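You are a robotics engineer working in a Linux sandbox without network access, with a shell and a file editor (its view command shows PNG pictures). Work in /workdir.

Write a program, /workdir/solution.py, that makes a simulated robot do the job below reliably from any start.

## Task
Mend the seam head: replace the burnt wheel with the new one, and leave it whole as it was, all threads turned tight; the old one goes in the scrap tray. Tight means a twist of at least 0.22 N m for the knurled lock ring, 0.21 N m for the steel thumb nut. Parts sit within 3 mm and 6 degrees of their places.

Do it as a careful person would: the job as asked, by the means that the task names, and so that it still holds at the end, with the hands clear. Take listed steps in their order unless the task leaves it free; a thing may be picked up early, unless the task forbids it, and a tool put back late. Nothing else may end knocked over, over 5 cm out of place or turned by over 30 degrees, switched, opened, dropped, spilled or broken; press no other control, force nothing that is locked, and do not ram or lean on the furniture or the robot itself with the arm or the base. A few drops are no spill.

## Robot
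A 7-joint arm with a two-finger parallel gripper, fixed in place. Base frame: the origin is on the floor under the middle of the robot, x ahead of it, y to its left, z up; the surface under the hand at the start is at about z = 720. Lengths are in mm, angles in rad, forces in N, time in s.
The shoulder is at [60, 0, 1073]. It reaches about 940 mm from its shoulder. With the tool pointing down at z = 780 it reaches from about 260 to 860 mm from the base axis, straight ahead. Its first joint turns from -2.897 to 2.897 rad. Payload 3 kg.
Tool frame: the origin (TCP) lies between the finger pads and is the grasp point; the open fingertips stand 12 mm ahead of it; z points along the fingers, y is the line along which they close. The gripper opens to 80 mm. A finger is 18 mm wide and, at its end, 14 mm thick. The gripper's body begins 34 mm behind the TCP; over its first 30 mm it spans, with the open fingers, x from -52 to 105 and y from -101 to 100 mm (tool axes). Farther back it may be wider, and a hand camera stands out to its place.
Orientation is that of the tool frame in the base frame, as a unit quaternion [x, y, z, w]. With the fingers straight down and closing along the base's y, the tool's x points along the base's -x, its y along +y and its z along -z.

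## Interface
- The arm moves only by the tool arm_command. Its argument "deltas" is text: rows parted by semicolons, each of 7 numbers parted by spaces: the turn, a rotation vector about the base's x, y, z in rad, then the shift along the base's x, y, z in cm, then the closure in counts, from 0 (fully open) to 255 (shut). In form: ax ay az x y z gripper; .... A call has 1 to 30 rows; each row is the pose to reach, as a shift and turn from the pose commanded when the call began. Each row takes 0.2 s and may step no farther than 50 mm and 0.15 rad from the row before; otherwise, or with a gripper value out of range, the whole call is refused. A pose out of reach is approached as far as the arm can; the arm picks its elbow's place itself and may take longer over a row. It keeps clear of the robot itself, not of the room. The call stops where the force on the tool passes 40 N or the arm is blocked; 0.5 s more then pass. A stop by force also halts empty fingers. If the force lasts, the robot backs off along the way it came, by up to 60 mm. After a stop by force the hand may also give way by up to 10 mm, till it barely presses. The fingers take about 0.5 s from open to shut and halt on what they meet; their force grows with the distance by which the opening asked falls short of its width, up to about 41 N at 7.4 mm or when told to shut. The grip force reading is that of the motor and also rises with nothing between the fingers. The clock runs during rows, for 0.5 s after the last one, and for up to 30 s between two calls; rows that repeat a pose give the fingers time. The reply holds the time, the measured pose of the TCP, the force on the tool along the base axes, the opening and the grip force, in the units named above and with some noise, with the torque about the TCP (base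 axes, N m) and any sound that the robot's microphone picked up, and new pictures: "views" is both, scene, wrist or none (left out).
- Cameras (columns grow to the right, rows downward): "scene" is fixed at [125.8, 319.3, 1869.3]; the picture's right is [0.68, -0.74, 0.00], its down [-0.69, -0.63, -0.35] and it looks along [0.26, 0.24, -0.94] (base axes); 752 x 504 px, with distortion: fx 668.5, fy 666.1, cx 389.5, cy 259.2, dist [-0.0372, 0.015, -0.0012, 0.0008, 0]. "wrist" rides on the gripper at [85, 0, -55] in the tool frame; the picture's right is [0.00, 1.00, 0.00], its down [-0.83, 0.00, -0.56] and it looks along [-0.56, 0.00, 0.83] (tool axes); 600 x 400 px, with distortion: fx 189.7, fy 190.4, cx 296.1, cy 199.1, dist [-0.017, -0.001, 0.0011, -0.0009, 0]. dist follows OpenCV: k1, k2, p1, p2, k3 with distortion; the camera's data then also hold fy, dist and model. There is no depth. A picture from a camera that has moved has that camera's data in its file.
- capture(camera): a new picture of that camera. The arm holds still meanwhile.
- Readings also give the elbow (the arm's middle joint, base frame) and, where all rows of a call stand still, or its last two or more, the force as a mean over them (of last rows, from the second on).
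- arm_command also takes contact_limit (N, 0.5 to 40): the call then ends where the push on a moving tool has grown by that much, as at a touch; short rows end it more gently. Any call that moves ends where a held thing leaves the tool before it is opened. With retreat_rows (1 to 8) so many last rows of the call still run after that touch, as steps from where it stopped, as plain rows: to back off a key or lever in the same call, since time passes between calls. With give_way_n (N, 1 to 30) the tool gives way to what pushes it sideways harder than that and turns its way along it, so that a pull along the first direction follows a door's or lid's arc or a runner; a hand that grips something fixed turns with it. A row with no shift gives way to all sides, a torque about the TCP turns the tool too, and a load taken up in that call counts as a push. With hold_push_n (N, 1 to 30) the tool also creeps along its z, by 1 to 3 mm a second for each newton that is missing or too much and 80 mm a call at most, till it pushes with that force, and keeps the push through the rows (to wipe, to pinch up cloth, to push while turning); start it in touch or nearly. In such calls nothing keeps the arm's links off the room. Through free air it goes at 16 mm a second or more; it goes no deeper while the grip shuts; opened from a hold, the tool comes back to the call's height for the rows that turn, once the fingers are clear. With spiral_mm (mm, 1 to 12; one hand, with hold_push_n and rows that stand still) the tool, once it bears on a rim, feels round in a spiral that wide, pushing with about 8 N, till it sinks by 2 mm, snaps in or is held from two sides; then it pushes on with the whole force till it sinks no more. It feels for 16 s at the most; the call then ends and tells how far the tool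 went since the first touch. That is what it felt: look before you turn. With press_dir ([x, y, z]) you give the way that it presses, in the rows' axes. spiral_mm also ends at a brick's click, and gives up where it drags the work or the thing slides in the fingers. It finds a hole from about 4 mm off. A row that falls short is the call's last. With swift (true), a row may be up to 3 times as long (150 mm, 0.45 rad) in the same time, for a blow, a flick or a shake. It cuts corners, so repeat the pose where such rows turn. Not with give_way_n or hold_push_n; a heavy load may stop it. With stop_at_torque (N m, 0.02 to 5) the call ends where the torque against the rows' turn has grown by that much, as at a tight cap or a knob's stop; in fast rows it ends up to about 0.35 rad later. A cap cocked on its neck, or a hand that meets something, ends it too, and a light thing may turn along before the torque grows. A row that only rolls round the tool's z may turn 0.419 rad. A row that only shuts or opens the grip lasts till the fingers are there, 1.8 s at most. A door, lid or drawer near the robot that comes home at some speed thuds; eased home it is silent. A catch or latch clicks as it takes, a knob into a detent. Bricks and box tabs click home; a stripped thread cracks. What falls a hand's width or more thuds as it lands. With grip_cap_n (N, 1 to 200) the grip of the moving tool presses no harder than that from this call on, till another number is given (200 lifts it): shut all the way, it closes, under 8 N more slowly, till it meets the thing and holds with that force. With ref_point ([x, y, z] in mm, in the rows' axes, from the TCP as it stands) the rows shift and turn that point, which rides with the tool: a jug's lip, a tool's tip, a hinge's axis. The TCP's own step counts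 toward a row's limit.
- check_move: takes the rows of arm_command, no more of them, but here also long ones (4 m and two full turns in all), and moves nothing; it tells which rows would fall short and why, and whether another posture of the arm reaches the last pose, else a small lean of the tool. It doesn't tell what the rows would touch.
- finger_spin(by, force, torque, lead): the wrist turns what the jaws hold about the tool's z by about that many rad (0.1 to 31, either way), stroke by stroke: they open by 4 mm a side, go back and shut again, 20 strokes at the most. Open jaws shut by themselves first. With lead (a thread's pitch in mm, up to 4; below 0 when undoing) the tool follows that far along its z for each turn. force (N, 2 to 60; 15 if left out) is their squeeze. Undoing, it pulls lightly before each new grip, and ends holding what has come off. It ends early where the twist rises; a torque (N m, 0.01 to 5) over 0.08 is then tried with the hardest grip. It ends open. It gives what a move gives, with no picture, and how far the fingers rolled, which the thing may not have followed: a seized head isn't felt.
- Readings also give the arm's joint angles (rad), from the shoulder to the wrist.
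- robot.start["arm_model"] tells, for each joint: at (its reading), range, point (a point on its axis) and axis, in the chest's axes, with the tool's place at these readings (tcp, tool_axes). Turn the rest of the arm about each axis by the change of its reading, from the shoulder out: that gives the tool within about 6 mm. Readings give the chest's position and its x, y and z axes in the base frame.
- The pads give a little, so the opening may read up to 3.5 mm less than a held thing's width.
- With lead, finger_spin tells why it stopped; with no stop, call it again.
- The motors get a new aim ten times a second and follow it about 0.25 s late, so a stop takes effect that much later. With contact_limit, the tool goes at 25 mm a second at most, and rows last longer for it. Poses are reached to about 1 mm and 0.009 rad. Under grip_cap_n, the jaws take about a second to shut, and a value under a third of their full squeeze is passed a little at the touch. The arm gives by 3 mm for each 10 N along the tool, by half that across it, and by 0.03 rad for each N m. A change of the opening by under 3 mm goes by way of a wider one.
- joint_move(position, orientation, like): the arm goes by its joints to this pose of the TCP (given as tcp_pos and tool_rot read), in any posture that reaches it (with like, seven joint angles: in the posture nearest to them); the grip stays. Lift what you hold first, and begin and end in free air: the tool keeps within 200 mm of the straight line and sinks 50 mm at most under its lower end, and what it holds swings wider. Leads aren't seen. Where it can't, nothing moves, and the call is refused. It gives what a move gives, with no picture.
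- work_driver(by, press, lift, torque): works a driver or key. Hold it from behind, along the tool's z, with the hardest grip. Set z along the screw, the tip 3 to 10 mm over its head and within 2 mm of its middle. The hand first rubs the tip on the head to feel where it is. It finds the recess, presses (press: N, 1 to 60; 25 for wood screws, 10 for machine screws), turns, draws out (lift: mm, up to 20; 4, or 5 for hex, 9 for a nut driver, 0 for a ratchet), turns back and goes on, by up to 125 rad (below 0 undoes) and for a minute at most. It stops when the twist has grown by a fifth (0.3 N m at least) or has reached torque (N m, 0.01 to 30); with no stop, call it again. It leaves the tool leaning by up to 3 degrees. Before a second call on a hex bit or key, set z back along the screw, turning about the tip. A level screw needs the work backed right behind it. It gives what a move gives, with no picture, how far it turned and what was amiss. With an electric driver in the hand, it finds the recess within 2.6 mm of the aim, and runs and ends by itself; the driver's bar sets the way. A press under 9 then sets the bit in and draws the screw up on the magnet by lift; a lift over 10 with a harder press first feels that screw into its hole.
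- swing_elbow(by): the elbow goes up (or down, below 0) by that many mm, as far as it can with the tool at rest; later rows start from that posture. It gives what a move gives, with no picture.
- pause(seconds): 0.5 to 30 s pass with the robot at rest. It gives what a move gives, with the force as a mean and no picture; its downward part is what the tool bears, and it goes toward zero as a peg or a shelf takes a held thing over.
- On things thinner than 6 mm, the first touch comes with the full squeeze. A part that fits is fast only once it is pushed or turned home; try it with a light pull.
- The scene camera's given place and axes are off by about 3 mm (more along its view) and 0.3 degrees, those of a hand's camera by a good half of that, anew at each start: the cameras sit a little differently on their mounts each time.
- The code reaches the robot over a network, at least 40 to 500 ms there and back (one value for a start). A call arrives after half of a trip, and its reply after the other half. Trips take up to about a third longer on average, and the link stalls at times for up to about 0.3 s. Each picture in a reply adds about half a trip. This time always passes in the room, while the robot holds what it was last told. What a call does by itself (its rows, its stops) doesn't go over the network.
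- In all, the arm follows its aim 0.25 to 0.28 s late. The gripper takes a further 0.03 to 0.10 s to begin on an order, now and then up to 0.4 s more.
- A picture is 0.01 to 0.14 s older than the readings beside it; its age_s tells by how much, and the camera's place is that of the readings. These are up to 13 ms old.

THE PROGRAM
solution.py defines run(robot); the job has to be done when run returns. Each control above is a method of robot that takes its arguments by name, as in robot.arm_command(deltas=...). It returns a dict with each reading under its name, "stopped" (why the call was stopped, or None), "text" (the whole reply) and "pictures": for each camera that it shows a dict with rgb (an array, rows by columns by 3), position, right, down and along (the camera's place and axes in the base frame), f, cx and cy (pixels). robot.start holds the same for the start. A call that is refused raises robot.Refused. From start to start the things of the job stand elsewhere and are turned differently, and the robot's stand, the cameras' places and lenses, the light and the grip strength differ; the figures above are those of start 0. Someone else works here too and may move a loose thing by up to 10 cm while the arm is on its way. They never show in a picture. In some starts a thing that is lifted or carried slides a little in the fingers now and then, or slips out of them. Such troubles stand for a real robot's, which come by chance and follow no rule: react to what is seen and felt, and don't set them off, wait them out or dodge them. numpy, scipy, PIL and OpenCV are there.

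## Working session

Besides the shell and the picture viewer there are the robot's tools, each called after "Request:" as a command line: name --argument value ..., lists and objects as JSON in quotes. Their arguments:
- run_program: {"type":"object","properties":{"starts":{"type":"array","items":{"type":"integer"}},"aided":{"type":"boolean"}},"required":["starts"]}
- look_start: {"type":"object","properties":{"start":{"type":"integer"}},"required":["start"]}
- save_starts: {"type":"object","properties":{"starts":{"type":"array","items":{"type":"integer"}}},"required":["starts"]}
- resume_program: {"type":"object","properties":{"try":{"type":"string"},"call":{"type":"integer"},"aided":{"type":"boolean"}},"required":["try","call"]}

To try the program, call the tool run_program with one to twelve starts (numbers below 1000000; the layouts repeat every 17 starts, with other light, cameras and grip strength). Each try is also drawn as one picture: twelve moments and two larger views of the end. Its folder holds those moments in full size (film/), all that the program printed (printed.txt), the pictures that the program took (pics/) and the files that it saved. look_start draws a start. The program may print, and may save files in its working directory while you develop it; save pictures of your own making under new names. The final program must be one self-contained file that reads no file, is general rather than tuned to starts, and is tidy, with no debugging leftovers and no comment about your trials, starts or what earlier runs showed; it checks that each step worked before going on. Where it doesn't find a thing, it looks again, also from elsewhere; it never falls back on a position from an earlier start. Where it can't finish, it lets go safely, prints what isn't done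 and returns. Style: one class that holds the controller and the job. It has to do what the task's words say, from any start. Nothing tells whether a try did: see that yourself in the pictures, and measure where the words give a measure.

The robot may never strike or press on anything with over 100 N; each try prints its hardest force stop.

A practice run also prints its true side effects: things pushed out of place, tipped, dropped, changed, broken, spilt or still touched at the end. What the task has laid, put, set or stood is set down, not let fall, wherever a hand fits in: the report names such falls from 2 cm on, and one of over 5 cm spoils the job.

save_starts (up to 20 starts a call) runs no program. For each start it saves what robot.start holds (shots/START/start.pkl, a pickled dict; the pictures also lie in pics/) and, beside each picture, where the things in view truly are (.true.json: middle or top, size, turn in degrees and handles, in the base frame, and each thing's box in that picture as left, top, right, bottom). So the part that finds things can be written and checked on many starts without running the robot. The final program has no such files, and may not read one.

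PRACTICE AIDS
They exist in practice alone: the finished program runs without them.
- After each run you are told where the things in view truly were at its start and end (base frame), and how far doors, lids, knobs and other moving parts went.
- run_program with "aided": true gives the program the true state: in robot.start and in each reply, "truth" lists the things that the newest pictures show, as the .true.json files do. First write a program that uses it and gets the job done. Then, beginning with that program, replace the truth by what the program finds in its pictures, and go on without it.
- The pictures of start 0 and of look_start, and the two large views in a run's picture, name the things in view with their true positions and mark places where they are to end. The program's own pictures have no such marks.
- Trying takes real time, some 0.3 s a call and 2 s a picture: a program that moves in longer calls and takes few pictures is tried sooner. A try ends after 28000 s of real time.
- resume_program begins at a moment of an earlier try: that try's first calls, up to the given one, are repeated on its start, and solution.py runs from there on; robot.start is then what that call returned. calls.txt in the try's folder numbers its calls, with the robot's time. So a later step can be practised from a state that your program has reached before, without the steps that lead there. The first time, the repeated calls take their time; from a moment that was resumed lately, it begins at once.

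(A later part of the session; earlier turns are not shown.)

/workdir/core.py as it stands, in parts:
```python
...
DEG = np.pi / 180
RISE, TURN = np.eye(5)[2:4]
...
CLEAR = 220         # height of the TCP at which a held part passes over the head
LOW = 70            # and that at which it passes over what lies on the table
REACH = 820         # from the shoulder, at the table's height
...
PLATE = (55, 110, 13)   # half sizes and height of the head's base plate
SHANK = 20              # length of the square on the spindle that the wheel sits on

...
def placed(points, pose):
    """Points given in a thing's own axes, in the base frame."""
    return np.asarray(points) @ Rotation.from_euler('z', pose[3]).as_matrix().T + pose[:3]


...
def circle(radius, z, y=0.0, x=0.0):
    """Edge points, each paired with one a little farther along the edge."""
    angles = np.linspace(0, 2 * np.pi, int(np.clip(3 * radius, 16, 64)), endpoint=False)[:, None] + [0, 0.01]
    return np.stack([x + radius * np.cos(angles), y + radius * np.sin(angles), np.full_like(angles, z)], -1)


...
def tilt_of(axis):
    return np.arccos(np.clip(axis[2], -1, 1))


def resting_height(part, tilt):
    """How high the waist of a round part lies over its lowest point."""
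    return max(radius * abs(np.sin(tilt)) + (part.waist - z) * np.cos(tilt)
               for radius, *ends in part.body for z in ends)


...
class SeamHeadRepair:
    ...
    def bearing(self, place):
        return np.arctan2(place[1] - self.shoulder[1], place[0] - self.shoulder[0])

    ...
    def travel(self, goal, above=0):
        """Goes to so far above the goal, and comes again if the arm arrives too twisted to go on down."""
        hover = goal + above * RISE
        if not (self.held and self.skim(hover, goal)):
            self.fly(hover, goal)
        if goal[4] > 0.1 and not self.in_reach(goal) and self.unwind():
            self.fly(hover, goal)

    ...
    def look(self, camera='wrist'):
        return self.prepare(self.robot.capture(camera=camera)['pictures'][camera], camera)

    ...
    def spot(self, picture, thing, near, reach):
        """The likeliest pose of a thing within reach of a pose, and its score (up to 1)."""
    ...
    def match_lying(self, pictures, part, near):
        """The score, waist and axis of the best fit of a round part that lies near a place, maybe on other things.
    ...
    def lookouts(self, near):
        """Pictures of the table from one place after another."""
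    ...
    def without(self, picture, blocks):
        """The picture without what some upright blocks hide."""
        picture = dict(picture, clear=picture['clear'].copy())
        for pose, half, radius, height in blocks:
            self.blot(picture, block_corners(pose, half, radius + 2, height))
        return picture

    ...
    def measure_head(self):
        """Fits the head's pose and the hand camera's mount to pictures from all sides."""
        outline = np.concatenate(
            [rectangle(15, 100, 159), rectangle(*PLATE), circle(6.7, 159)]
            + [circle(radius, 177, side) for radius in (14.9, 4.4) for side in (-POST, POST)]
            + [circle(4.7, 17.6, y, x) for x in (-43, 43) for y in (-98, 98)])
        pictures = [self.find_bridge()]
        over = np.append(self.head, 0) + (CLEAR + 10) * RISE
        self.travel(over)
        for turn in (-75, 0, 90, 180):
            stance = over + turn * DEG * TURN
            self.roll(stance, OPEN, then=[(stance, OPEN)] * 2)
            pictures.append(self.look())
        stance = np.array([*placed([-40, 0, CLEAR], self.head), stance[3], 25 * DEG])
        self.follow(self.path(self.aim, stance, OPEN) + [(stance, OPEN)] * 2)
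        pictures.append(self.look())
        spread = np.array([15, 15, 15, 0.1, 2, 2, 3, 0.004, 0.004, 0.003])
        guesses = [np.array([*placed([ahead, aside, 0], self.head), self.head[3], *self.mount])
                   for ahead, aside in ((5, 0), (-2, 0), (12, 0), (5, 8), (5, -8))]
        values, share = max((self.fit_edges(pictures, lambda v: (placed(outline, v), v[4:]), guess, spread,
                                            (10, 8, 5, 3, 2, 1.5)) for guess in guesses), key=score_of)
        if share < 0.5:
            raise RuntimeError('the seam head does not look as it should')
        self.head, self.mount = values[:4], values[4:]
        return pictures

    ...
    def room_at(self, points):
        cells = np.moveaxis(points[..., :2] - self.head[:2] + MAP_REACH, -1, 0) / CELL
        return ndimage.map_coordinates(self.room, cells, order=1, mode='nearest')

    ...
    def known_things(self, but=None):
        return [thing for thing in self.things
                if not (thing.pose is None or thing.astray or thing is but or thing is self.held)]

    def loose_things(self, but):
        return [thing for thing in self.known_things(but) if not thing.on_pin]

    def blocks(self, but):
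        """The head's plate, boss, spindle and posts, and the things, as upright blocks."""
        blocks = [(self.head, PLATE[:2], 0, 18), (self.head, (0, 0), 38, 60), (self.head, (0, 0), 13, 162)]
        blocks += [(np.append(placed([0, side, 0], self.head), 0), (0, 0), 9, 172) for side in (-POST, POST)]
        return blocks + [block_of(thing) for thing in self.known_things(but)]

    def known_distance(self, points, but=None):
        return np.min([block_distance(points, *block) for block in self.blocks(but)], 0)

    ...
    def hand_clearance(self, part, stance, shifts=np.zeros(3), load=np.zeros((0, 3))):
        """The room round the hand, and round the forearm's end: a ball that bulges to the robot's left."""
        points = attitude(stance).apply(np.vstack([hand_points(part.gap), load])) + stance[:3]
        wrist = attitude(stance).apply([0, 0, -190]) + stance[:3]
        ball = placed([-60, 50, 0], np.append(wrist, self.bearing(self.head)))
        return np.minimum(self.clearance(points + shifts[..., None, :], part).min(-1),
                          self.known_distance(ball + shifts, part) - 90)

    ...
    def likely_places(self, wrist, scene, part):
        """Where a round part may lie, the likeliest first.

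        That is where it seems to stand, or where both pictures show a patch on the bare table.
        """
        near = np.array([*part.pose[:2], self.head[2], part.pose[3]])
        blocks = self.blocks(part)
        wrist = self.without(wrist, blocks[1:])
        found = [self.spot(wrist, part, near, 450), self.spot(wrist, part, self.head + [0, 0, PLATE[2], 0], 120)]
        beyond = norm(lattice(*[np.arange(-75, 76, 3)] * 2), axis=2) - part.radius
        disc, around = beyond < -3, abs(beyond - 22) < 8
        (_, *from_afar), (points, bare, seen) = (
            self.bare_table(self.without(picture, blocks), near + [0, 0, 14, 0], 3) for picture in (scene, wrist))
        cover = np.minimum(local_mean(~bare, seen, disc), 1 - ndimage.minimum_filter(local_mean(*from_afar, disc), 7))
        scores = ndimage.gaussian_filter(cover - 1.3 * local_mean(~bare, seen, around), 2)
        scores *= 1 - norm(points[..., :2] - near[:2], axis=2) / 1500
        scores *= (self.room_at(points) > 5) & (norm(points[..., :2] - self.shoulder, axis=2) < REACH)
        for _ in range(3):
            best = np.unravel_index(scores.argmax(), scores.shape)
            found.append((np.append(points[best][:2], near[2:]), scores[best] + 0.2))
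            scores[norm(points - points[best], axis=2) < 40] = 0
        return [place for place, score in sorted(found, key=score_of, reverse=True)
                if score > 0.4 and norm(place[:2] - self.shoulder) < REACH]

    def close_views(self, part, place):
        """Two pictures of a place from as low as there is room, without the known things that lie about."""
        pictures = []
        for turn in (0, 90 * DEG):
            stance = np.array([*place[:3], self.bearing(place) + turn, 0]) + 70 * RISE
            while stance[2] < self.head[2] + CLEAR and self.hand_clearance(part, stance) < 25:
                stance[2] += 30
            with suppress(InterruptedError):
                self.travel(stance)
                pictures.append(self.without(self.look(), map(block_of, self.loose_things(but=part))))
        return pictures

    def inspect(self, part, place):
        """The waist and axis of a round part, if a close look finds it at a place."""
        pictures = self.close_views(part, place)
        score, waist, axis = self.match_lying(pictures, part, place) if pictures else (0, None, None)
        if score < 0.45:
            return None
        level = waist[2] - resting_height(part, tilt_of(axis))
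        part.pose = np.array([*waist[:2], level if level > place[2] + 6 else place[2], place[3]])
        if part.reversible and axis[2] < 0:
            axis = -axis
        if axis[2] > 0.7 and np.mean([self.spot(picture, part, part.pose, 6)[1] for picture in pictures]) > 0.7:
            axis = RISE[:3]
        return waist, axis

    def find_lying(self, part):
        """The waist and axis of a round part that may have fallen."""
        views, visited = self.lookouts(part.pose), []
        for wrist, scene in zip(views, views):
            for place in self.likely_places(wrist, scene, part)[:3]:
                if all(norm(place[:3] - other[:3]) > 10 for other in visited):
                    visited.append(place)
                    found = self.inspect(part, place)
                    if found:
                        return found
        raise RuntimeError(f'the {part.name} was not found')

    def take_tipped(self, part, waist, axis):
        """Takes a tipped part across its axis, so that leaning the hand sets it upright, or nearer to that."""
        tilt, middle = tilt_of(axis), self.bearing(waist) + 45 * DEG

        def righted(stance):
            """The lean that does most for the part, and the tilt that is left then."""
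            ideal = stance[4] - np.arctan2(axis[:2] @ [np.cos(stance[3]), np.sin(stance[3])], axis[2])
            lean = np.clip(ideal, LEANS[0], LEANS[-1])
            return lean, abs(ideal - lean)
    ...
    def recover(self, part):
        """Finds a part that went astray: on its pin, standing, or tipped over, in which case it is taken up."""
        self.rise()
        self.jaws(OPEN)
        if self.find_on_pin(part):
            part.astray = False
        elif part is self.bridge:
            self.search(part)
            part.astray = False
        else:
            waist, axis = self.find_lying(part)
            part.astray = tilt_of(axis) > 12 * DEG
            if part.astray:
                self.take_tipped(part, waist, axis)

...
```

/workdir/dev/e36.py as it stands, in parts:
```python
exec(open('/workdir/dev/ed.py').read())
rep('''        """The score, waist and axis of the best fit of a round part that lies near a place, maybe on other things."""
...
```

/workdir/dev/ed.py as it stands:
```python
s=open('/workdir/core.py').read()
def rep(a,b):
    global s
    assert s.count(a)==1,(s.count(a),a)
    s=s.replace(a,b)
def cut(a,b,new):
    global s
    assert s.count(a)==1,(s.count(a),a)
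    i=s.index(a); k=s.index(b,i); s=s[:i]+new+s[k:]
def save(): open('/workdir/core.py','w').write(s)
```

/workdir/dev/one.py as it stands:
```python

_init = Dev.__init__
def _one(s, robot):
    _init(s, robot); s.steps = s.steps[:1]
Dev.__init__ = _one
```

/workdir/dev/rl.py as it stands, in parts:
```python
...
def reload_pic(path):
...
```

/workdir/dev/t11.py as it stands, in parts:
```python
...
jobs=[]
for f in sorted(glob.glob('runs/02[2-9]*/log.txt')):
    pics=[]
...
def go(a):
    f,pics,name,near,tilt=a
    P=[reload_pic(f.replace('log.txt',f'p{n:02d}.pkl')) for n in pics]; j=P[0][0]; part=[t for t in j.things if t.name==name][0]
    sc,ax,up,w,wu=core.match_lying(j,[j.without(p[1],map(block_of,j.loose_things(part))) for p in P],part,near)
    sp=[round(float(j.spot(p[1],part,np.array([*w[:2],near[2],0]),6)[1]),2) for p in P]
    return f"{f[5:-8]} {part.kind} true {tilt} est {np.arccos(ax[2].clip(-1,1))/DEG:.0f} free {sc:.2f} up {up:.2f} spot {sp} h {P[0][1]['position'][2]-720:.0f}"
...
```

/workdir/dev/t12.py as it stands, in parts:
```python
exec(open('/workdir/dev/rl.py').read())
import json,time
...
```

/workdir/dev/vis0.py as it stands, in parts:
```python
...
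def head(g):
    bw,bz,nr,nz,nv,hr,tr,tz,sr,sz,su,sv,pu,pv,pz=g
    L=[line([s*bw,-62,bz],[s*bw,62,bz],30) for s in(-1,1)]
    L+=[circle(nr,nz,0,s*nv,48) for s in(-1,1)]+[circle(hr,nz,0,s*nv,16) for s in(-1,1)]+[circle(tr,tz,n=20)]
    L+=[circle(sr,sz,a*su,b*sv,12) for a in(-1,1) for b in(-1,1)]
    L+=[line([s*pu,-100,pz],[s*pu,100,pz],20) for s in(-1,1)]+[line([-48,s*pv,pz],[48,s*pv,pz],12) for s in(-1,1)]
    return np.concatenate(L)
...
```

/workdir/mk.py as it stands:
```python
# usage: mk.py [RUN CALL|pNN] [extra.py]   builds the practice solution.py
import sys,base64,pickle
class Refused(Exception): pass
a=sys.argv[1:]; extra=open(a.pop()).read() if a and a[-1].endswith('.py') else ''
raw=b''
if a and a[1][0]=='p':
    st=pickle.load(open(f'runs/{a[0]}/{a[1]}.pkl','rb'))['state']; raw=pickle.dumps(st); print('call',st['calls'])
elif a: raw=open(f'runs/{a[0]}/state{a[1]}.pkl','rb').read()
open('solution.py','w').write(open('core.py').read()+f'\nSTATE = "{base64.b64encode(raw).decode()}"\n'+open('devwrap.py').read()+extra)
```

```bash
cd /workdir && ./lg 038_start63 55 134 260 | grep -v unscrew | cut -c1-230 | uniq | head -70; python -c "
import cv2,numpy as np
a=[cv2.imread(f'runs/038_start63/p{n}.png') for n in (17,18,19,22)]
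a=[cv2.resize(x,(752,504)) for x in a]
cv2.imwrite('dev/v.png',np.vstack([np.hstack(a[:2]),np.hstack(a[2:])]))"
```

```text
55 128.4 recover/rise [539.1 231.1 939.8 90.4 -0.2] e [0.6 0. -0.7 0. 0. ] F [0.3,-0.1,-1.2] Tz 0.03 w 42.2 0.0
56 129.4 recover/jaws [539.2 231.3 940. 90.4 -0.2] e [0.7 0.2 -0.5 0. 0. ] F [0.4,1.0,-0.9] Tz -0.02 w 80.0 0.1
58 132.7 ver/find_on_pin/travel/fly [701.1 63.6 940.7 -0.2 0.3] e [1.7 -0.5 0.2 -0.2 0.3] F [-0.1,-0.3,0.8] Tz 0.02 w 80.0 0.1 q [0.234,0.435,-0.15,1.82,0.082,0.897,0.049]
 PIC 9 wrist recover/find_on_pin
 spot [697.03 64.8 879.47 -0. ] 0.04
 spot [682.03 46.8 881.3 -0. ] 0.0
 spot [682.03 46.8 883.12 -0. ] 0.0
 spot [682.03 46.8 884.95 -0. ] 0.0
 spot [682.03 46.8 886.77 -0. ] 0.0
61 135.0 _lying/lookouts/travel/fly [501.5 210.7 1009.4 25.7 -0. ] e [-0.6 -0.6 -1.1 0.1 -0. ] F [1.1,-0.6,-0.6] Tz -0.01 w 80.0 0.0 q [0.422,-0.098,0.024,2.353,-0.003,0.885,0.002]
 PIC 10 wrist ecover/find_lying/lookouts
 PIC 11 scene ecover/find_lying/lookouts
 spot [536.83 228.75 720.47 -1.17] 0.92
 spot [646.58 56.3 733.47 -0. ] 0.47
 PLACES [538.18 228.6 720.47 -1.17] [536.83 228.75 720.47 -1.17] [253.18 369.6 720.47 -1.17] [646.58 56.3 733.47 -0. ]
65 136.9 ect/close_views/travel/fly [537.9 228.3 941.8 25.7 0.1] e [-0.3 -0.3 1.3 0.1 0.1] F [-0.3,0.3,1.1] Tz -0.02 w 80.0 0.1 q [0.419,0.127,0.028,2.272,-0.002,0.744,0.0]
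66 138.3 ect/close_views/travel/fly [538.2 230.1 792. 25.7 -0.1] e [0. 1.5 1.5 0.1 -0.1] F [1.1,0.2,0.6] Tz -0.01 w 80.0 0.0 q [0.454,0.463,-0.005,2.271,0.012,0.408,-0.009]
 PIC 12 wrist _lying/inspect/close_views
68 140.3 lose_views/travel/fly/rise [538.9 227.5 942.9 25.5 -0.2] e [0.7 -1.1 2.4 -0. -0.2] F [-1.1,-0.4,0.2] Tz 0.0 w 80.0 0.0 q [0.443,0.126,0.0,2.272,0.003,0.744,-0.007]
70 143.8 ect/close_views/travel/fly [539.3 229.3 941. 115.5 0.1] e [1.1 0.7 0.5 -0.1 0.1] F [0.3,0.2,-0.1] Tz -0.02 w 80.0 0.1 q [0.328,0.134,0.12,2.265,-0.026,0.747,-1.552]
71 145.2 ect/close_views/travel/fly [537.3 230.2 792.2 115.7 0. ] e [-0.9 1.6 1.7 0.2 0. ] F [-0.2,-0.3,0.9] Tz 0.02 w 80.0 0.0 q [0.377,0.463,0.063,2.274,-0.07,0.407,-1.52]
 PIC 13 wrist _lying/inspect/close_views
 LYING right thumb nut [538.18 228.6 720.47 -1.17] 0.82 [537.18 228.6 732.29] [0. 0. 1.] tilt 0 err [-0.82 -0.4 3.29] yaw -23.0 tilt 0
 spot [536.33 228.75 720.47 -1.17] 0.93
 spot [537.33 228.75 720.47 -1.17] 0.97
74 150.3 pick_up/travel/fly/rise [538.7 229.6 942.6 115.7 0. ] e [0.5 1. 2.1 0.2 0. ] F [-0.3,-0.2,-0.2] Tz 0.0 w 80.0 0.0 q [0.337,0.127,0.112,2.269,-0.019,0.745,-1.559]
76 151.9 pick_up/travel/fly [537.8 228.5 941.4 90. -0.2] e [0.6 -0.1 0.9 -0.2 -0.2] F [-0.2,-0.4,0.0] Tz 0.02 w 80.0 0.0 q [0.361,0.126,0.086,2.274,-0.014,0.742,-1.114]
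77 153.3 pick_up/travel/fly [537.8 226.8 790.8 90.2 -0.2] e [0.6 -1.8 2.8 -0.1 -0.2] F [-0.1,0.0,0.3] Tz -0.02 w 80.0 0.2 q [0.4,0.463,0.04,2.276,-0.042,0.403,-1.101]
 PIC 14 wrist pick_up
 spot [537.33 228.75 720.47 -1.17] 0.99
 LOCATE right thumb nut True [537.56 228.84 720.47 -1.17] err [-0.44 -0.16 0.47] yaw -0.3 tilt 0
79 154.5 pick_up/close_on/jaws [537.6 226.6 790.7 90.2 -0.2] e [0.4 -2. 2.7 -0.1 -0.2] F [-0.4,-0.1,0.2] Tz 0.02 w 41.8 0.0
80 157.7 pick_up/close_on/lower [537.4 229.2 737.8 90.2 -0.2] e [-0.2 0.4 -0.2 -0.1 -0.2] F [0.0,0.8,-0.4] Tz 0.0 w 41.8 0.0
81 158.7 pick_up/close_on/jaws [537.6 228.8 737.9 90.2 -0.2] e [0. -0. -0.1 -0.1 -0.2] F [0.7,0.5,-0.1] Tz -0.04 w 27.4 44.3
 SLIDE 82 steel thumb nut [-1.5 -0.4 9.4] tilt 0 yaw -67.0
82 159.8 pick_up/lift [537.6 228.5 747.4 90.2 0. ] e [0. -0.3 -0.6 -0.1 0. ] F [-0.4,1.0,0.8] Tz 0.0 w 27.4 44.3
85 162.1 park/travel/skim [539.9 228.8 792.1 90.2 -0.2] e [0.4 -0.4 -0.8 0.3 0. ] F [0.3,0.5,-0.8] Tz -0.02 w 27.4 44.3 q [0.389,0.464,0.049,2.269,-0.054,0.408,-1.091]
 PIC 15 wrist park
 GRIP right thumb nut True 0.88 [0.81 0.16 17.26] 157.4 -0.2 err [-0.25 -1.96 0.84] yaw -0.3 tilt 0
 spot [731.34 329.21 720.47 1.41] 0.74
 LOCATE new wheel True [731.69 329.2 720.47 1.45] err [-1.31 -1.8 0.47] yaw -0.2 tilt 0
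89 164.5 park/set_down/travel/skim [540.3 229.9 773. 90.2 -0.1] e [0.7 -0.1 0.3 0.3 0.1] F [0.0,0.2,-0.7] Tz 0.0 w 27.4 44.0 q [0.393,0.517,0.047,2.253,-0.061,0.374,-1.086]
90 166.3 park/set_down/lower [540.1 230.4 743.8 90.2 -0.2] e [0.5 0.4 1.1 0.3 0. ] F [-0.7,-0.1,-0.3] Tz 0.02 w 27.4 44.0
91 168.0 park/set_down/lower [540.2 230.3 738. 90.2 -0.2] e [0.6 0.3 10.3 0.3 0. ] F [-0.7,0.3,1.6] Tz 0.03 w 27.4 44.2 ST 6
92 169.3 park/set_down/lower [540.1 230.3 738. 89.7 -0.2] e [0.5 0.3 10.3 -0.2 0. ] F [-1.0,-1.0,0.9] Tz 0.02 w 27.4 43.9 ST 3
93 170.3 park/set_down/jaws [540.2 230.3 738. 89.7 -0.2] e [0.1 0. 0. 0. 0. ] F [0.5,0.8,0.0] Tz 0.02 w 42.2 0.0
94 172.7 park/set_down/rise [541.1 230.3 940.4 89.7 -0.2] e [1. 0. -0.1 0. 0. ] F [-0.2,0.1,-0.4] Tz -0.01 w 42.2 0.1
===== left thumb nut park call 94 t 172.7 00:03:54
96 177.8 take_off/travel/fly [699.3 234.5 939.7 -67.4 0.1] e [-0.2 0.4 -0.8 0.1 0.1] F [0.8,0.0,0.1] Tz -0.01 w 42.2 0.0 q [0.592,0.553,-0.284,1.655,0.187,0.958,1.419]
97 178.6 take_off/travel/fly [699.6 234.1 924.9 -67.3 0.2] e [0.1 -0. -0.6 0.2 0.2] F [0.2,-0.9,0.3] Tz 0.0 w 42.2 0.0 q [0.588,0.574,-0.279,1.662,0.194,0.929,1.41]
98 180.8 screw/pinch/close_on/lower [699.6 233.5 896.9 -67.3 0.2] e [0.1 -0.6 -0.1 0.2 0.2] F [-0.7,-0.1,0.1] Tz -0.01 w 42.2 0.0
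99 182.3 nscrew/pinch/close_on/jaws [700.4 234.2 896.8 -67.3 0.2] e [0.9 0.1 -0.2 0.2 0.2] F [2.5,1.3,-0.1] Tz -0.01 w 27.3 44.1
 SLIDE 120 steel thumb nut [0.51 -0.34 7.6 ] tilt 0 yaw 0.0
120 256.9 take_off/lift [700.4 234.9 913.6 157.6 0. ] e [0.2 0.2 -0.3 0.2 0. ] F [0.0,-0.8,-0.1] Tz -0.03 w 27.3 44.1
 MOVED 123 steel thumb nut [399. 124. 729.] tilt 3 yaw 106.0 from [700. 235. 906.] tcp [657. 190.1 929.3]
123 259.5 park/travel/skim [657. 190.1 929.3 139.4 0.4] e [117.6 120.9 137.1 49.3 0.2] F [1.4,0.0,0.0] Tz 0.03 w 0.0 32.0 heard: thud ST 7: the held thing left the tool; the commanded pose is now the measured one q [-0.155,0.447,0
!!! Trying again: the left thumb nut slipped out.
124 260.5 jaws [656.8 190.2 929.1 139.8 0.2] e [-0.2 0.1 -0.2 0.4 -0.1] F [-0.6,-0.2,0.0] Tz 0.0 w 41.6 0.1
125 261.3 recover/rise [656.5 190.1 939.8 139.8 0.2] e [-0.5 0. -0.7 0.4 -0.1] F [-0.3,0.3,-0.5] Tz -0.03 w 41.6 0.1
126 262.3 recover/jaws [656.6 190. 939.9 139.8 0.3] e [-0.4 -0.1 -0.6 0.4 -0.1] F [-0.5,0.4,0.5] Tz 0.0 w 79.8 0.0
128 266.8 ver/find_on_pin/travel/fly [699.6 234.5 939.6 0.2 0. ] e [0.1 0.4 -0.9 0.3 0. ] F [0.6,-0.8,-0.3] Tz -0.01 w 79.8 0.1 q [0.264,0.539,0.103,1.653,-0.068,0.953,0.389]
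 PIC 16 wrist recover/find_on_pin
 spot [697.12 233.8 879.47 -0. ] 0.03
 spot [682.12 216.8 881.3 -0. ] 0.0
 spot [701.12 235.8 883.12 -0. ] 0.03
 spot [699.12 235.8 884.95 -0. ] 0.04
 spot [698.12 235.8 886.77 -0. ] 0.04
131 268.3 _lying/lookouts/travel/fly [617.8 178.4 1008.5 18.1 -0.2] e [-1.1 0.5 -2. 0.4 -0.2] F [-0.7,-0.3,-0.1] Tz -0.04 w 79.8 0.1 q [0.162,0.175,0.152,2.014,-0.031,0.949,0.014]
 PIC 17 wrist ecover/find_lying/lookouts
 PIC 18 scene ecover/find_lying/lookouts
```

View /workdir/dev/v.png

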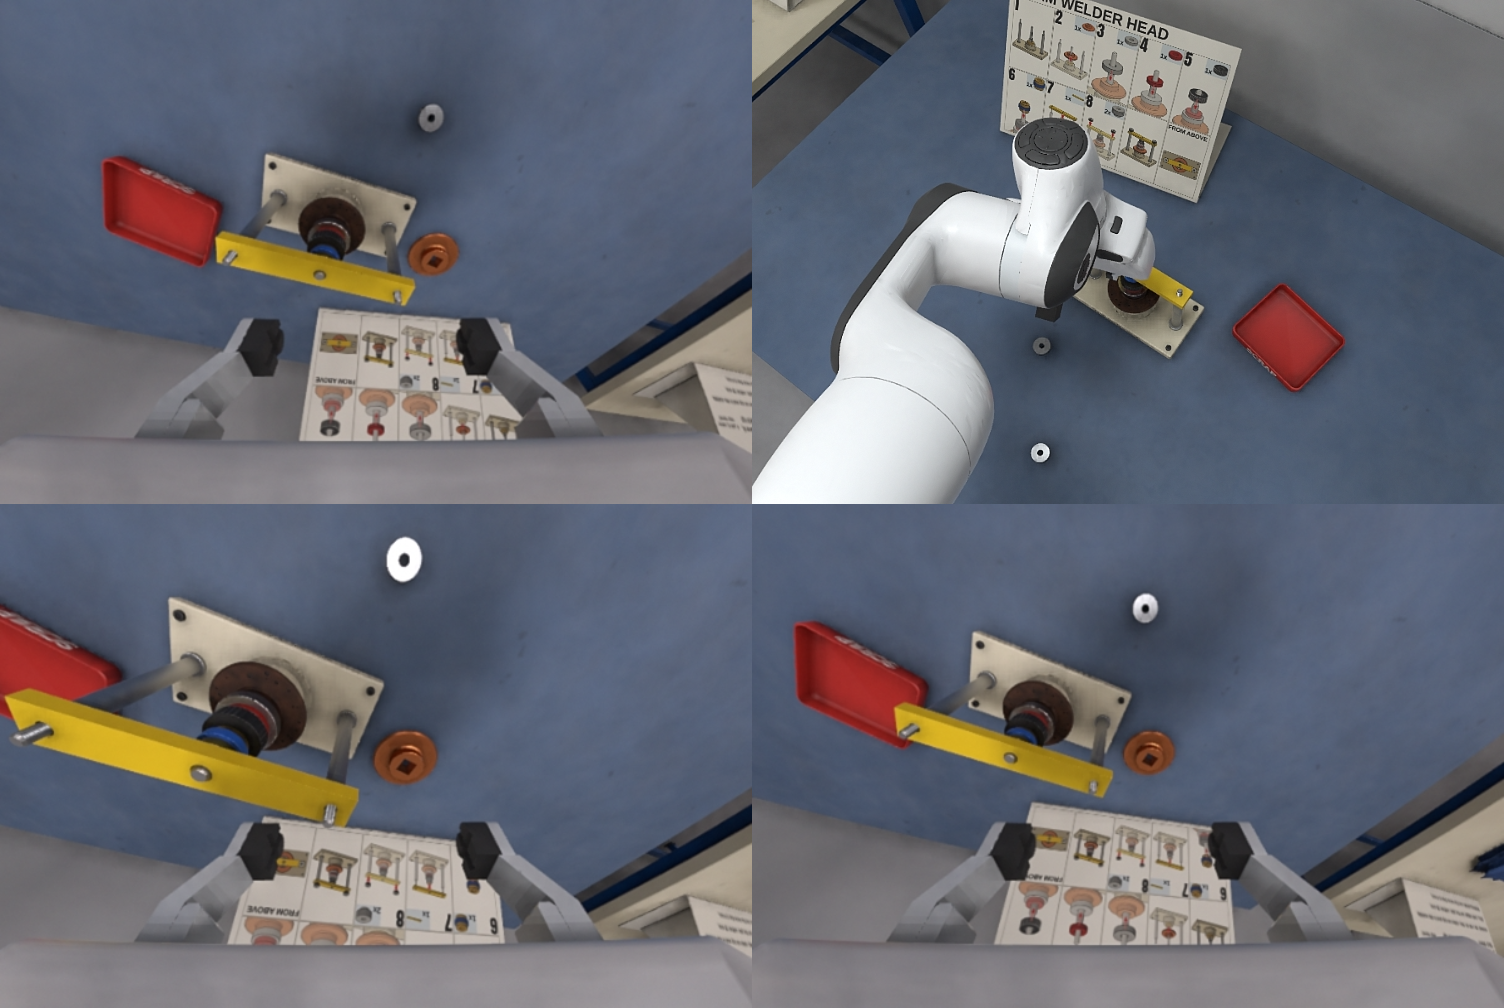

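```bash
cd /workdir && cat > dev/e37.py <<'EOF'
exec(open('/workdir/dev/ed.py').read())
rep("SHANK = 20 ","BOLTS = [(x, y, 0) for x in (-43, 43) for y in (-98, 98)]\nSHANK = 20 ")
rep("[circle(4.7, 17.6, y, x) for x in (-43, 43) for y in (-98, 98)]","[circle(4.7, 17.6, y, x) for x, y, _ in BOLTS]")
rep('''    def known_distance(self''','''    def plate_corners(self):
        """Blocks over the plate's corners, each of which looks much like a nut with its bolt."""
        return [(np.append(place, 0), (0, 0), 12, 18) for place in placed(BOLTS, self.head)]

    def known_distance(self''')
rep("""        wrist = self.without(wrist, blocks[1:])
        found = [self.spot(wrist, part, near, 450), self.spot(wrist, part, self.head + [0, 0, PLATE[2], 0], 120)]
""","""        wrist, scene = self.without(wrist, blocks[1:] + self.plate_corners()), self.without(scene, blocks)
        found = [self.spot(wrist, part, near, 450), self.spot(wrist, part, self.head + [0, 0, PLATE[2], 0], 120),
                 self.spot(scene, part, near, 450)]
""")
rep("""                pictures.append(self.without(self.look(), map(block_of, self.loose_things(but=part))))
""","""                pictures.append(self.without(self.look(), clutter))
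""")
rep("""        pictures = []
        for turn in (0, 90 * DEG):
""","""        pictures, clutter = [], [*map(block_of, self.loose_things(but=part)), *self.plate_corners()]
        for turn in (0, 90 * DEG):
""")
cut("    def inspect(self, part, place):","    def take_tipped(",'''    def inspect(self, part, place):
        """The pose, waist and axis that a close look at a place gives for a round part, and their score."""
        pictures = self.close_views(part, place)
        if not pictures:
            return None, 0
        score, waist, axis = self.match_lying(pictures, part, place)
        level = waist[2] - resting_height(part, tilt_of(axis))
        pose = np.array([*waist[:2], level if level > place[2] + 6 else place[2], place[3]])
        if part.reversible and axis[2] < 0:
            axis = -axis
        standing = np.mean([self.spot(picture, part, pose, 6)[1] for picture in pictures])
        if axis[2] > 0.7 and standing > 0.7:
            axis, score = RISE[:3], standing
        return (pose, waist, axis), score

    def find_lying(self, part):
        """The pose, waist and axis of a round part that may have fallen. A poor match counts if none is better."""
        views, visited = self.lookouts(part.pose), []
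        for wrist, scene in zip(views, views):
            for place in self.likely_places(wrist, scene, part)[:3]:
                if all(norm(place[:3] - other[:3]) > 10 for other, _ in visited):
                    found, score = self.inspect(part, place)
                    if score > 0.57:
                        return found
                    visited.append((place, score))
        found, score = self.inspect(part, max(visited, key=score_of)[0]) if visited else (None, 0)
        if score < 0.42:
            raise RuntimeError(f'the {part.name} was not found')
        return found

''')
rep("            waist, axis = self.find_lying(part)","            part.pose, waist, axis = self.find_lying(part)")
save()
EOF
python dev/e37.py; cat > dev/t13.py <<'EOF'
exec(open('/workdir/dev/rl.py').read())
import glob,re
from multiprocessing import Pool
jobs=[]
for f in sorted(glob.glob('runs/02[2-9]*/log.txt')+glob.glob('runs/03*/log.txt')):
    k=0
    for l in open(f):
        if 'PIC' in l and 'wrist' in l and 'find_lying/lookouts' in l and k<4: jobs.append((f,int(l.split()[1]))); k+=1
def go(a):
    f,n=a
    try: j,w,T=reload_pic(f.replace('log.txt',f'p{n:02d}.pkl')); _,sc,T2=reload_pic(f.replace('log.txt',f'p{n+1:02d}.pkl'))
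    except Exception as e: return f'{f} {e}'
    if sc['wrist']: return ''
    part=[t for t in j.things if t.astray][0]
    T=[x for x in (T or [])+(T2 or []) if 'centre' in x and x['name'].split()[-2:]==part.name.split()[-2:] and all(norm(np.array(x['centre'][:2])-o.pose[:2])>8 for o in j.known_things(part) if o.kind==part.kind)]
    P=j.likely_places(w,sc,part)
    c=np.array(T[0]['centre']) if T else np.zeros(3)
    return f"{f[5:-8]} p{n} {part.kind} {c} tilt {T[0]['tilt'] if T else ''} d {[int(norm(p[:2]-c[:2])) for p in P]} room {[int(j.room_at(p[None,:3])[0]) for p in P]}"
with Pool(4) as p: print('\n'.join(x for x in p.map(go,jobs) if x))
EOF
python dev/t13.py; ./lg 038_start53 60 68 200 | cut -c1-150;  ./lg 038_start69 205 222 200 | cut -c1-150; ./ev 038_start59 | grep -B6 -A8 "not between"
```

```text
025_start26 p35 swivel [320. 283. 736.] tilt 109 d [] room []
025_start26 p37 swivel [320. 283. 736.] tilt 109 d [1, 283, 134] room [69, 197, 171]
025_start26 p39 swivel [320. 283. 736.] tilt 109 d [2, 143] room [72, 171]
026_start26 p2 swivel [320. 283. 736.] tilt 109 d [] room []
026_start26 p8 swivel [320. 283. 736.] tilt 109 d [1, 283, 131] room [69, 197, 171]
026_start26 p14 swivel [607. 247. 736.] tilt 90 d [2, 449] room [273, 5]
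026_start26 p20 swivel [601. 361. 732.] tilt 0 d [0, 2, 6, 486, 382] room [245, 247, 241, 6, 5]
028_start25 p2 nut [580.   4. 729.] tilt 0 d [2, 2, 6, 415] room [272, 272, 275, 309]
028_start25 p7 nut [580.   4. 729.] tilt 0 d [2, 3, 7] room [271, 273, 277]
028_start25 p13 nut [ 549. -159.  729.] tilt 0 d [1, 2, 3, 591, 294] room [349, 347, 347, 226, 356]
028_start25 p17 nut [564. -64. 729.] tilt 0 d [3, 4, 1, 10] room [295, 301, 300, 308]
030_start27 p31 wheel [436. 410. 741.] tilt 14 d [2, 3, 6, 39, 37] room [305, 307, 310, 313, 284]
030_start27 p37 wheel [416. 273. 731.] tilt 0 d [3, 6, 2, 436, 403] room [188, 192, 190, 129, 100]
030_start29 p19 washer [585. 389. 724.] tilt 180 d [2, 1, 525, 493] room [292, 292, 5, 5]
030_start29 p29 wheel [ 596. -114.  731.] tilt 0 d [1, 0, 3, 538, 41] room [344, 344, 343, 158, 305]
030_start29 p42 wheel [734. 332. 731.] tilt 0 d [1, 1, 41] room [157, 157, 194]
030_start35 p41 swivel [280. 737. 736.] tilt 90 d [1, 470, 109, 183] room [204, 13, 229, 219]
030_start35 p47 swivel [247. 613. 732.] tilt 180 d [1, 1, 492, 463] room [307, 305, 73, 44]
030_start35 p55 swivel [289. 572. 732.] tilt 180 d [2, 1, 464, 434] room [310, 308, 10, 5]
030_start36 p9 nut [496. -77. 729.] tilt 0 d [0, 0, 309, 243] room [244, 244, 9, 6]
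030_start36 p58 ring [535. 241. 727.] tilt 0 d [1, 1, 7, 310] room [238, 239, 240, 5]
030_start37 p16 swivel [550. 410. 732.] tilt 0 d [0, 2, 5, 361, 153] room [236, 238, 242, 6, 116]
030_start49 p29 wheel [637. 177. 731.] tilt 0 d [1, 3, 0, 191] room [94, 91, 94, 5]
030_start49 p58 nut [493.  79. 729.] tilt 0 d [2, 5, 1, 281, 230] room [232, 229, 232, 5, 6]
038_start54 p21 wheel [652. 429. 731.] tilt 0 d [4, 2, 1] room [146, 146, 144]
038_start54 p37 swivel [556. 100. 732.] tilt 0 d [1, 5, 0, 148] room [261, 267, 262, 230]
038_start59 p22 wheel [727. 182. 731.] tilt 0 d [1, 7, 0, 41] room [140, 132, 138, 179]
038_start59 p32 washer [366. 199. 724.] tilt 0 d [0, 1, 491, 562] room [165, 166, 5, 43]
038_start63 p10 nut [538. 229. 729.] tilt 0 d [0, 7, 1, 317] room [288, 290, 287, 6]
038_start63 p17 nut [399. 125. 729.] tilt 0 d [6, 517, 526] room [151, 254, 290]
038_start63 p22 nut [399. 125. 729.] tilt 0 d [6, 519] room [150, 261]
038_start63 p27 nut [399. 125. 729.] tilt 0 d [523, 462, 515] room [281, 83, 241]
038_start65 p13 swivel [580. 212. 732.] tilt 0 d [2, 1, 438] room [262, 266, 5]
60 136.0 take_off/travel/fly [651.5 86.2 924. -67.8 0. ] e [1.1 1.2 -1.5 -0.3 0. ] F [0.5,-0.1,-0.5] Tz -0.01 w 42.6 0.0 q [-0.038,0.337,0.19,2.026,-0
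61 138.2 screw/pinch/close_on/lower [650.3 85.8 896.2 -67.8 0. ] e [-0.1 0.8 -0.8 -0.3 0. ] F [-0.5,-0.7,-0.1] Tz 0.02 w 42.6 0.0
62 139.2 nscrew/pinch/close_on/jaws [650.1 85.1 896.2 -67.8 -0. ] e [-0.3 0.1 -0.8 -0.3 -0. ] F [-2.7,-0.7,2.7] Tz 0.02 w 27.3 42.9
63 142.2 take_off/unscrew/wind [650. 85.1 897.1 157. 0.1] e [-0.7 0. 0.1 -0.4 0.1] F [-8.4,-3.8,4.6] Tz 0.01 w 27.3 42.9
64 146.8 take_off/unscrew/regrip [649.7 85.8 897.8 -68.2 0.3] e [-0.5 0.8 0.1 -0.3 0.3] F [0.9,0.2,-0.4] Tz 0.01 w 27.2 42.9 ST 15
65 148.1 regrip/pinch/close_on/jaws [649.7 85.7 897.6 -68.2 0.6] e [0. -0.1 -0.2 0. 0.3] F [-0.2,0.4,-0.8] Tz 0.0 w 42.3 0.1
66 148.9 egrip/pinch/close_on/lower [650.7 85.2 898.8 -67.7 -0.1] e [0.5 0.2 1.1 0.3 -0.1] F [0.7,-0.6,-0.5] Tz -0.01 w 42.3 0.1
67 149.9 regrip/pinch/close_on/jaws [650.4 84.1 898.8 -68. -0. ] e [0.2 -0.9 1.1 -0. -0. ] F [2.5,-0.1,0.0] Tz -0.01 w 27.2 43.5
68 152.9 take_off/unscrew/wind [649.3 85.3 899.8 157.9 0. ] e [-0.2 -0.3 0.2 0.4 0. ] F [-6.2,0.1,0.4] Tz 0.01 w 27.2 42.9
205 429.6 ake_off/feel_spindle/lower [460.1 600. 847.8 67.6 -0. ] e [-0.1 -0.2 6.3 0. -0. ] F [0.7,0.1,0.4] Tz 0.01 w 54.0 0.1 ST 3
206 430.3 take_off/feel_spindle [459.3 598.9 850.4 67.6 -0.2] e [-0.8 -1.1 -0.4 -0. -0.1] F [-0.2,-0.6,0.1] Tz -0.02 w 54.0 0.0
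207 431.1 screw/pinch/close_on/lower [459.4 599.1 850.6 67.6 -0.2] e [-0.8 -1.1 -0.4 0. -0.2] F [0.3,0.5,0.3] Tz 0.04 w 54.0 0.2
208 432.1 nscrew/pinch/close_on/jaws [459.2 599.2 850.6 67.6 -0.4] e [-1. -1. -0.4 0. -0.4] F [-0.6,2.4,1.1] Tz 0.03 w 40.4 32.3
209 433.6 take_off/unscrew/comes_off [459.2 599.2 850.6 67.6 -0.2] e [-1. -1. -7. 0. -0.2] F [-1.9,-1.4,-0.1] Tz 0.03 w 40.4 31.8 ST 5
210 434.5 ff/unscrew/comes_off/lower [459.2 599.2 850.6 67.6 -0.4] e [0. 0. 0. -0. 0.] F [-1.3,-0.7,-0.4] Tz 0.02 w 40.4 32.0 ST 1
211 435.3 ff/unscrew/comes_off/lower [459.2 599.2 850.6 67.6 -0.2] e [0. 0. 0. 0. 0.2] F [-0.7,0.2,0.0] Tz -0.02 w 40.4 32.2
212 436.3 off/unscrew/comes_off/jaws [459.2 599.6 850.3 67.6 -0.2] e [0. 0.4 -0.3 0. 0.2] F [-0.3,0.0,0.5] Tz -0.01 w 54.1 0.1
213 437.1 screw/pinch/close_on/lower [459.8 601.5 850.7 67.7 -0.1] e [-0.4 1.3 -0.3 0.1 -0.1] F [-1.2,-0.4,0.6] Tz -0.03 w 54.1 0.1
214 438.6 nscrew/pinch/close_on/jaws [460. 601.4 850.7 67.7 0.1] e [-0.2 1.2 -0.3 0.2 0.1] F [0.5,-0.5,-0.3] Tz 0.0 w 40.3 32.1
215 440.8 take_off/unscrew/wind [464.6 600.4 850.8 177.5 0.6] e [5. 1.2 -0.5 -25.1 0.6] F [2.8,4.5,-0.5] Tz -0.39 w 42.8 32.1 ST 8
216 442.3 take_off/unscrew/comes_off [464.6 600. 858.9 177.9 0.7] e [0. -0.4 1.1 0.5 0.1] F [0.0,1.0,-0.3] Tz -0.03 w 41.6 28.3
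 HELD 217 knurled lock ring [-6.13 -0.62 10.64] tilt 1 yaw 102.0
217 444.9 take_off/lift [464. 600.2 905.7 177.9 0.6] e [-0.6 -0.2 1. 0.5 -0. ] F [0.6,0.4,-1.2] Tz -0.04 w 41.6 29.0
220 450.4 park/travel/skim [449.4 357.4 793. 156. 0.5] e [-0.9 -0.6 -0.8 0.5 -0.2] F [0.8,-0.2,-1.0] Tz 0.02 w 41.5 28.2 q [0.023,0.592,0.656,2.234,-0
 PIC 13 wrist park
 GRIP knurled lock ring True 0.99 [-6.49 0.16 18.17] 132.9 0.5 err [-0.47 -0.21 0.27] yaw 33.1 tilt 1
 spot [432.74 413.64 720.52 -0.39] 0.22
 LOCATE left thumb nut False [332.59 473.49 720.52 -0.39] 
 spot [500.35 496.74 720.51 -0.39] 0.42
 LOCATE right thumb nut False [403.2 430.59 720.51 -0.39] 
 GRIP clamp flange True 0.97 [-13.03 0.09 15.93] 179.7 44.6 err [0.6 0.12 -0.89] yaw -3.3 tilt 1
===== fibre washer fit call 393 t 713.3 00:10:34
 LOCATE fibre washer True [449.8 180.43 720.46 -1.57] err [0.8 -0.57 0.96] yaw 0.0 tilt 0
401 720.7 pick_up/close_on/jaws [449.5 183. 785.4 90. 45.1] e [-0.5 0.5 -0.9 0. 0.1] F [0.5,0.2,-0.3] Tz -0.03 w 50.1 0.1
 MOVED 402 fibre washer [366. 199. 724.] tilt 0 yaw -180.0 from [449. 181. 725.] tcp [450.6 182. 735.4]
403 724.9 pick_up/close_on/jaws [450.6 182.1 735.5 90. 45.1] e [0.8 -0.3 -0.8 0. 0.1] F [0.7,0.0,0.3] Tz 0.04 w 0.3 18.1
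!!! Trying again: the fibre washer was not between the fingers.
 PLACES [365.8 198.43 720.46 -1.57] [366.9 199.53 720.46 -1.57] [197.8 660.43 720.46 -1.57] [242.8 747.43 720.46 -1.57]
 LYING fibre washer [365.8 198.43 720.46 -1.57] 0.95 [366.3 198.43 724.96] [0. 0. 1.] tilt 0 err [0.3 -0.57 0.96] yaw 0.0 tilt 0
 LOCATE fibre washer True [366.37 198.51 720.46 -1.57] err [0.37 -0.49 0.96] yaw 0.0 tilt 0
433 761.0 pick_up/close_on/jaws [369.1 199.4 785.3 44.9 45. ] e [1.4 -0.4 -1. -0.1 -0. ] F [0.0,0.0,0.3] Tz 0.0 w 50.0 0.0
435 765.2 pick_up/close_on/jaws [368.5 198.9 736. 44.9 45. ] e [0.7 -1. -0.3 -0.1 -0. ] F [-0.6,-0.6,-0.1] Tz -0.02 w 38.8 33.0
 HELD 436 fibre washer [-6.42 0.32 9.42] tilt 0 yaw -179.0
 GRIP fibre washer True 1.0 [-9.28 0.28 12.94] 134.9 45.2 err [0.74 -0.01 0.1 ] yaw -0.3 tilt 1
===== knurled lock ring fit call 446 t 786.8 00:11:14
```

```bash
cd /workdir && cat > dev/e38.py <<'EOF'
exec(open('/workdir/dev/ed.py').read())
rep('''        """
        near = np.array([*part.pose[:2], self.head[2], part.pose[3]])
        blocks = self.blocks(part)
''','''        """
        def workable(places):
            return (self.room_at(places) > 5) & (norm(places[..., :2] - self.shoulder, axis=-1) < REACH)

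        near = np.array([*part.pose[:2], self.head[2], part.pose[3]])
        blocks = self.blocks(part)
''')
rep("""        scores *= 1 - norm(points[..., :2] - near[:2], axis=2) / 1500
        scores *= (self.room_at(points) > 5) & (norm(points[..., :2] - self.shoulder, axis=2) < REACH)
""","""        scores *= workable(points) * (1 - norm(points[..., :2] - near[:2], axis=2) / 1500)
""")
rep("if score > 0.4 and norm(place[:2] - self.shoulder) < REACH]","if score > 0.4 and workable(place[None])]")
rep("""            stance = np.array([*place[:3], self.bearing(place) + turn, 0]) + 70 * RISE
            while stance[2] < self.head[2] + CLEAR and self.hand_clearance(part, stance) < 25:
                stance[2] += 30
            with suppress(InterruptedError):
                self.travel(stance)
                pictures.append(self.without(self.look(), clutter))
""","""            ground = np.array([*place[:3], self.bearing(place) + turn, 0])
            stances = ground + np.outer(np.arange(LOW, CLEAR + 60, 30), RISE)
            free = [stance for stance in stances if self.hand_clearance(part, stance) > 25]
            with suppress(InterruptedError):
                if free:
                    self.travel(free[0])
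                    pictures.append(self.without(self.look(), clutter))
""")
save()
EOF
python dev/e38.py; python dev/t13.py | tail -5;  awk 'length>120{print FILENAME": "FNR}' core.py; python mk.py 038_start63 p16 dev/one.py
```

```text
038_start63 p10 nut [538. 229. 729.] tilt 0 d [0, 7, 1, 317] room [288, 290, 287, 6]
038_start63 p17 nut [399. 125. 729.] tilt 0 d [6, 517, 526] room [151, 254, 290]
038_start63 p22 nut [399. 125. 729.] tilt 0 d [6, 519] room [150, 261]
038_start63 p27 nut [399. 125. 729.] tilt 0 d [523, 462, 515] room [281, 83, 241]
038_start65 p13 swivel [580. 212. 732.] tilt 0 d [2, 1, 438] room [262, 266, 5]
call 129
```

Request:
resume_program --try "038_start63" --call 129 --aided true

```text
start 63: the program ran to its end; ended at 312 s after 39 calls; force stops 0; side effects: none; picture: runs/039_start63/film.png
truly, at the start (base frame, mm): new wheel middle [733.0, 331.0, 731.0], turned -7.0 degrees; clamp flange middle [700.0, 150.0, 808.0], turned -90.0 degrees; water swivel middle [700.0, 150.0, 854.0], turned -90.0 degrees; bearing bridge middle [700.0, 150.0, 873.0], turned -90.0 degrees; knurled lock ring middle [700.0, 150.0, 831.0], turned -90.0 degrees; steel thumb nut middle [700.0, 235.0, 888.0], turned -90.0 degrees; steel thumb nut middle [700.0, 65.0, 888.0], turned -90.0 degrees; burnt wheel middle [700.0, 150.0, 791.0], turned -90.0 degrees; scrap tray top [788.0, -105.0, 724.0], turned -103.0 degrees
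truly, at the end (base frame, mm): new wheel middle [733.0, 331.0, 731.0], turned -7.0 degrees; clamp flange middle [700.0, 150.0, 808.0], turned -90.0 degrees; fibre washer middle [700.0, 150.0, 818.0], turned -90.0 degrees; water swivel middle [700.0, 150.0, 854.0], turned -90.0 degrees; bearing bridge middle [700.0, 150.0, 873.0], turned -90.0 degrees; knurled lock ring middle [700.0, 150.0, 831.0], turned -90.0 degrees; steel thumb nut middle [540.0, 70.0, 729.0], turned 103.0 degrees; steel thumb nut middle [540.0, 231.0, 729.0], turned -68.0 degrees; burnt wheel middle [700.0, 150.0, 791.0], turned -90.0 degrees; scrap tray top [788.0, -105.0, 724.0], turned -103.0 degrees; scrap tray middle [788.0, -105.0, 732.0], turned -103.0 degrees
The seam head is mended.
```

```bash
cd /workdir && ./ev 039_start63
```

```text
===== left thumb nut park call 129 t 266.9 00:25:13
 MOVED 130 steel thumb nut [540. 231. 729.] tilt 0 yaw -68.0 from [399. 125. 729.] tcp [699.3 235.1 939.3]
 MOVED 130 scrap tray [788. -105. 732.] tilt 0 yaw -103.0 from [788. -105. 724.] tcp [699.3 235.1 939.3]
 PLACES [400.68 118.23 720.47 -0.32] [873.03 -91.92 720.47 -0.32]
 LYING left thumb nut [400.68 118.23 720.47 -0.32] 0.83 [397.68 124.73 733.29] [-0.02 -0.09 1. ] tilt 5 err [-1.32 -0.27 4.29] yaw -16.0 tilt 0
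 LOCATE left thumb nut True [398.35 124.12 720.47 -0.32] err [-0.65 -0.88 0.47] yaw -34.3 tilt 0
151 290.3 pick_up/close_on/jaws [396.6 124.5 788.6 94.5 -0.1] e [-1.1 -0.2 0.6 0.2 -0.1] F [0.1,-0.6,-0.3] Tz 0.04 w 42.0 0.0
153 294.5 pick_up/close_on/jaws [397.7 123.3 738. 94.5 -0.1] e [-0.7 -0.8 0. 0.2 -0.1] F [0.5,0.1,0.1] Tz -0.01 w 28.5 44.3
 HELD 154 steel thumb nut [-1.57 -0.26 8.8 ] tilt 1 yaw 107.0
 GRIP left thumb nut True 0.92 [-0.79 0.33 17.64] 112.7 -0.2 err [-0.11 -0.03 0.07] yaw -34.4 tilt 1
 LOCATE right thumb nut True [539.44 229.15 720.47 -1.18] err [-0.56 -1.85 0.47] yaw 0.3 tilt 0
165 307.3 park/set_down/jaws [539.5 68.4 738.1 90.4 -0.3] e [0.1 -0.1 0. -0.1 0. ] F [-0.4,0.0,-0.7] Tz -0.02 w 42.5 0.1
!!! The seam head is mended.
```

```bash
cd /workdir && cp core.py dev/core_040.py && python mk.py
```

```text
(no output)
```

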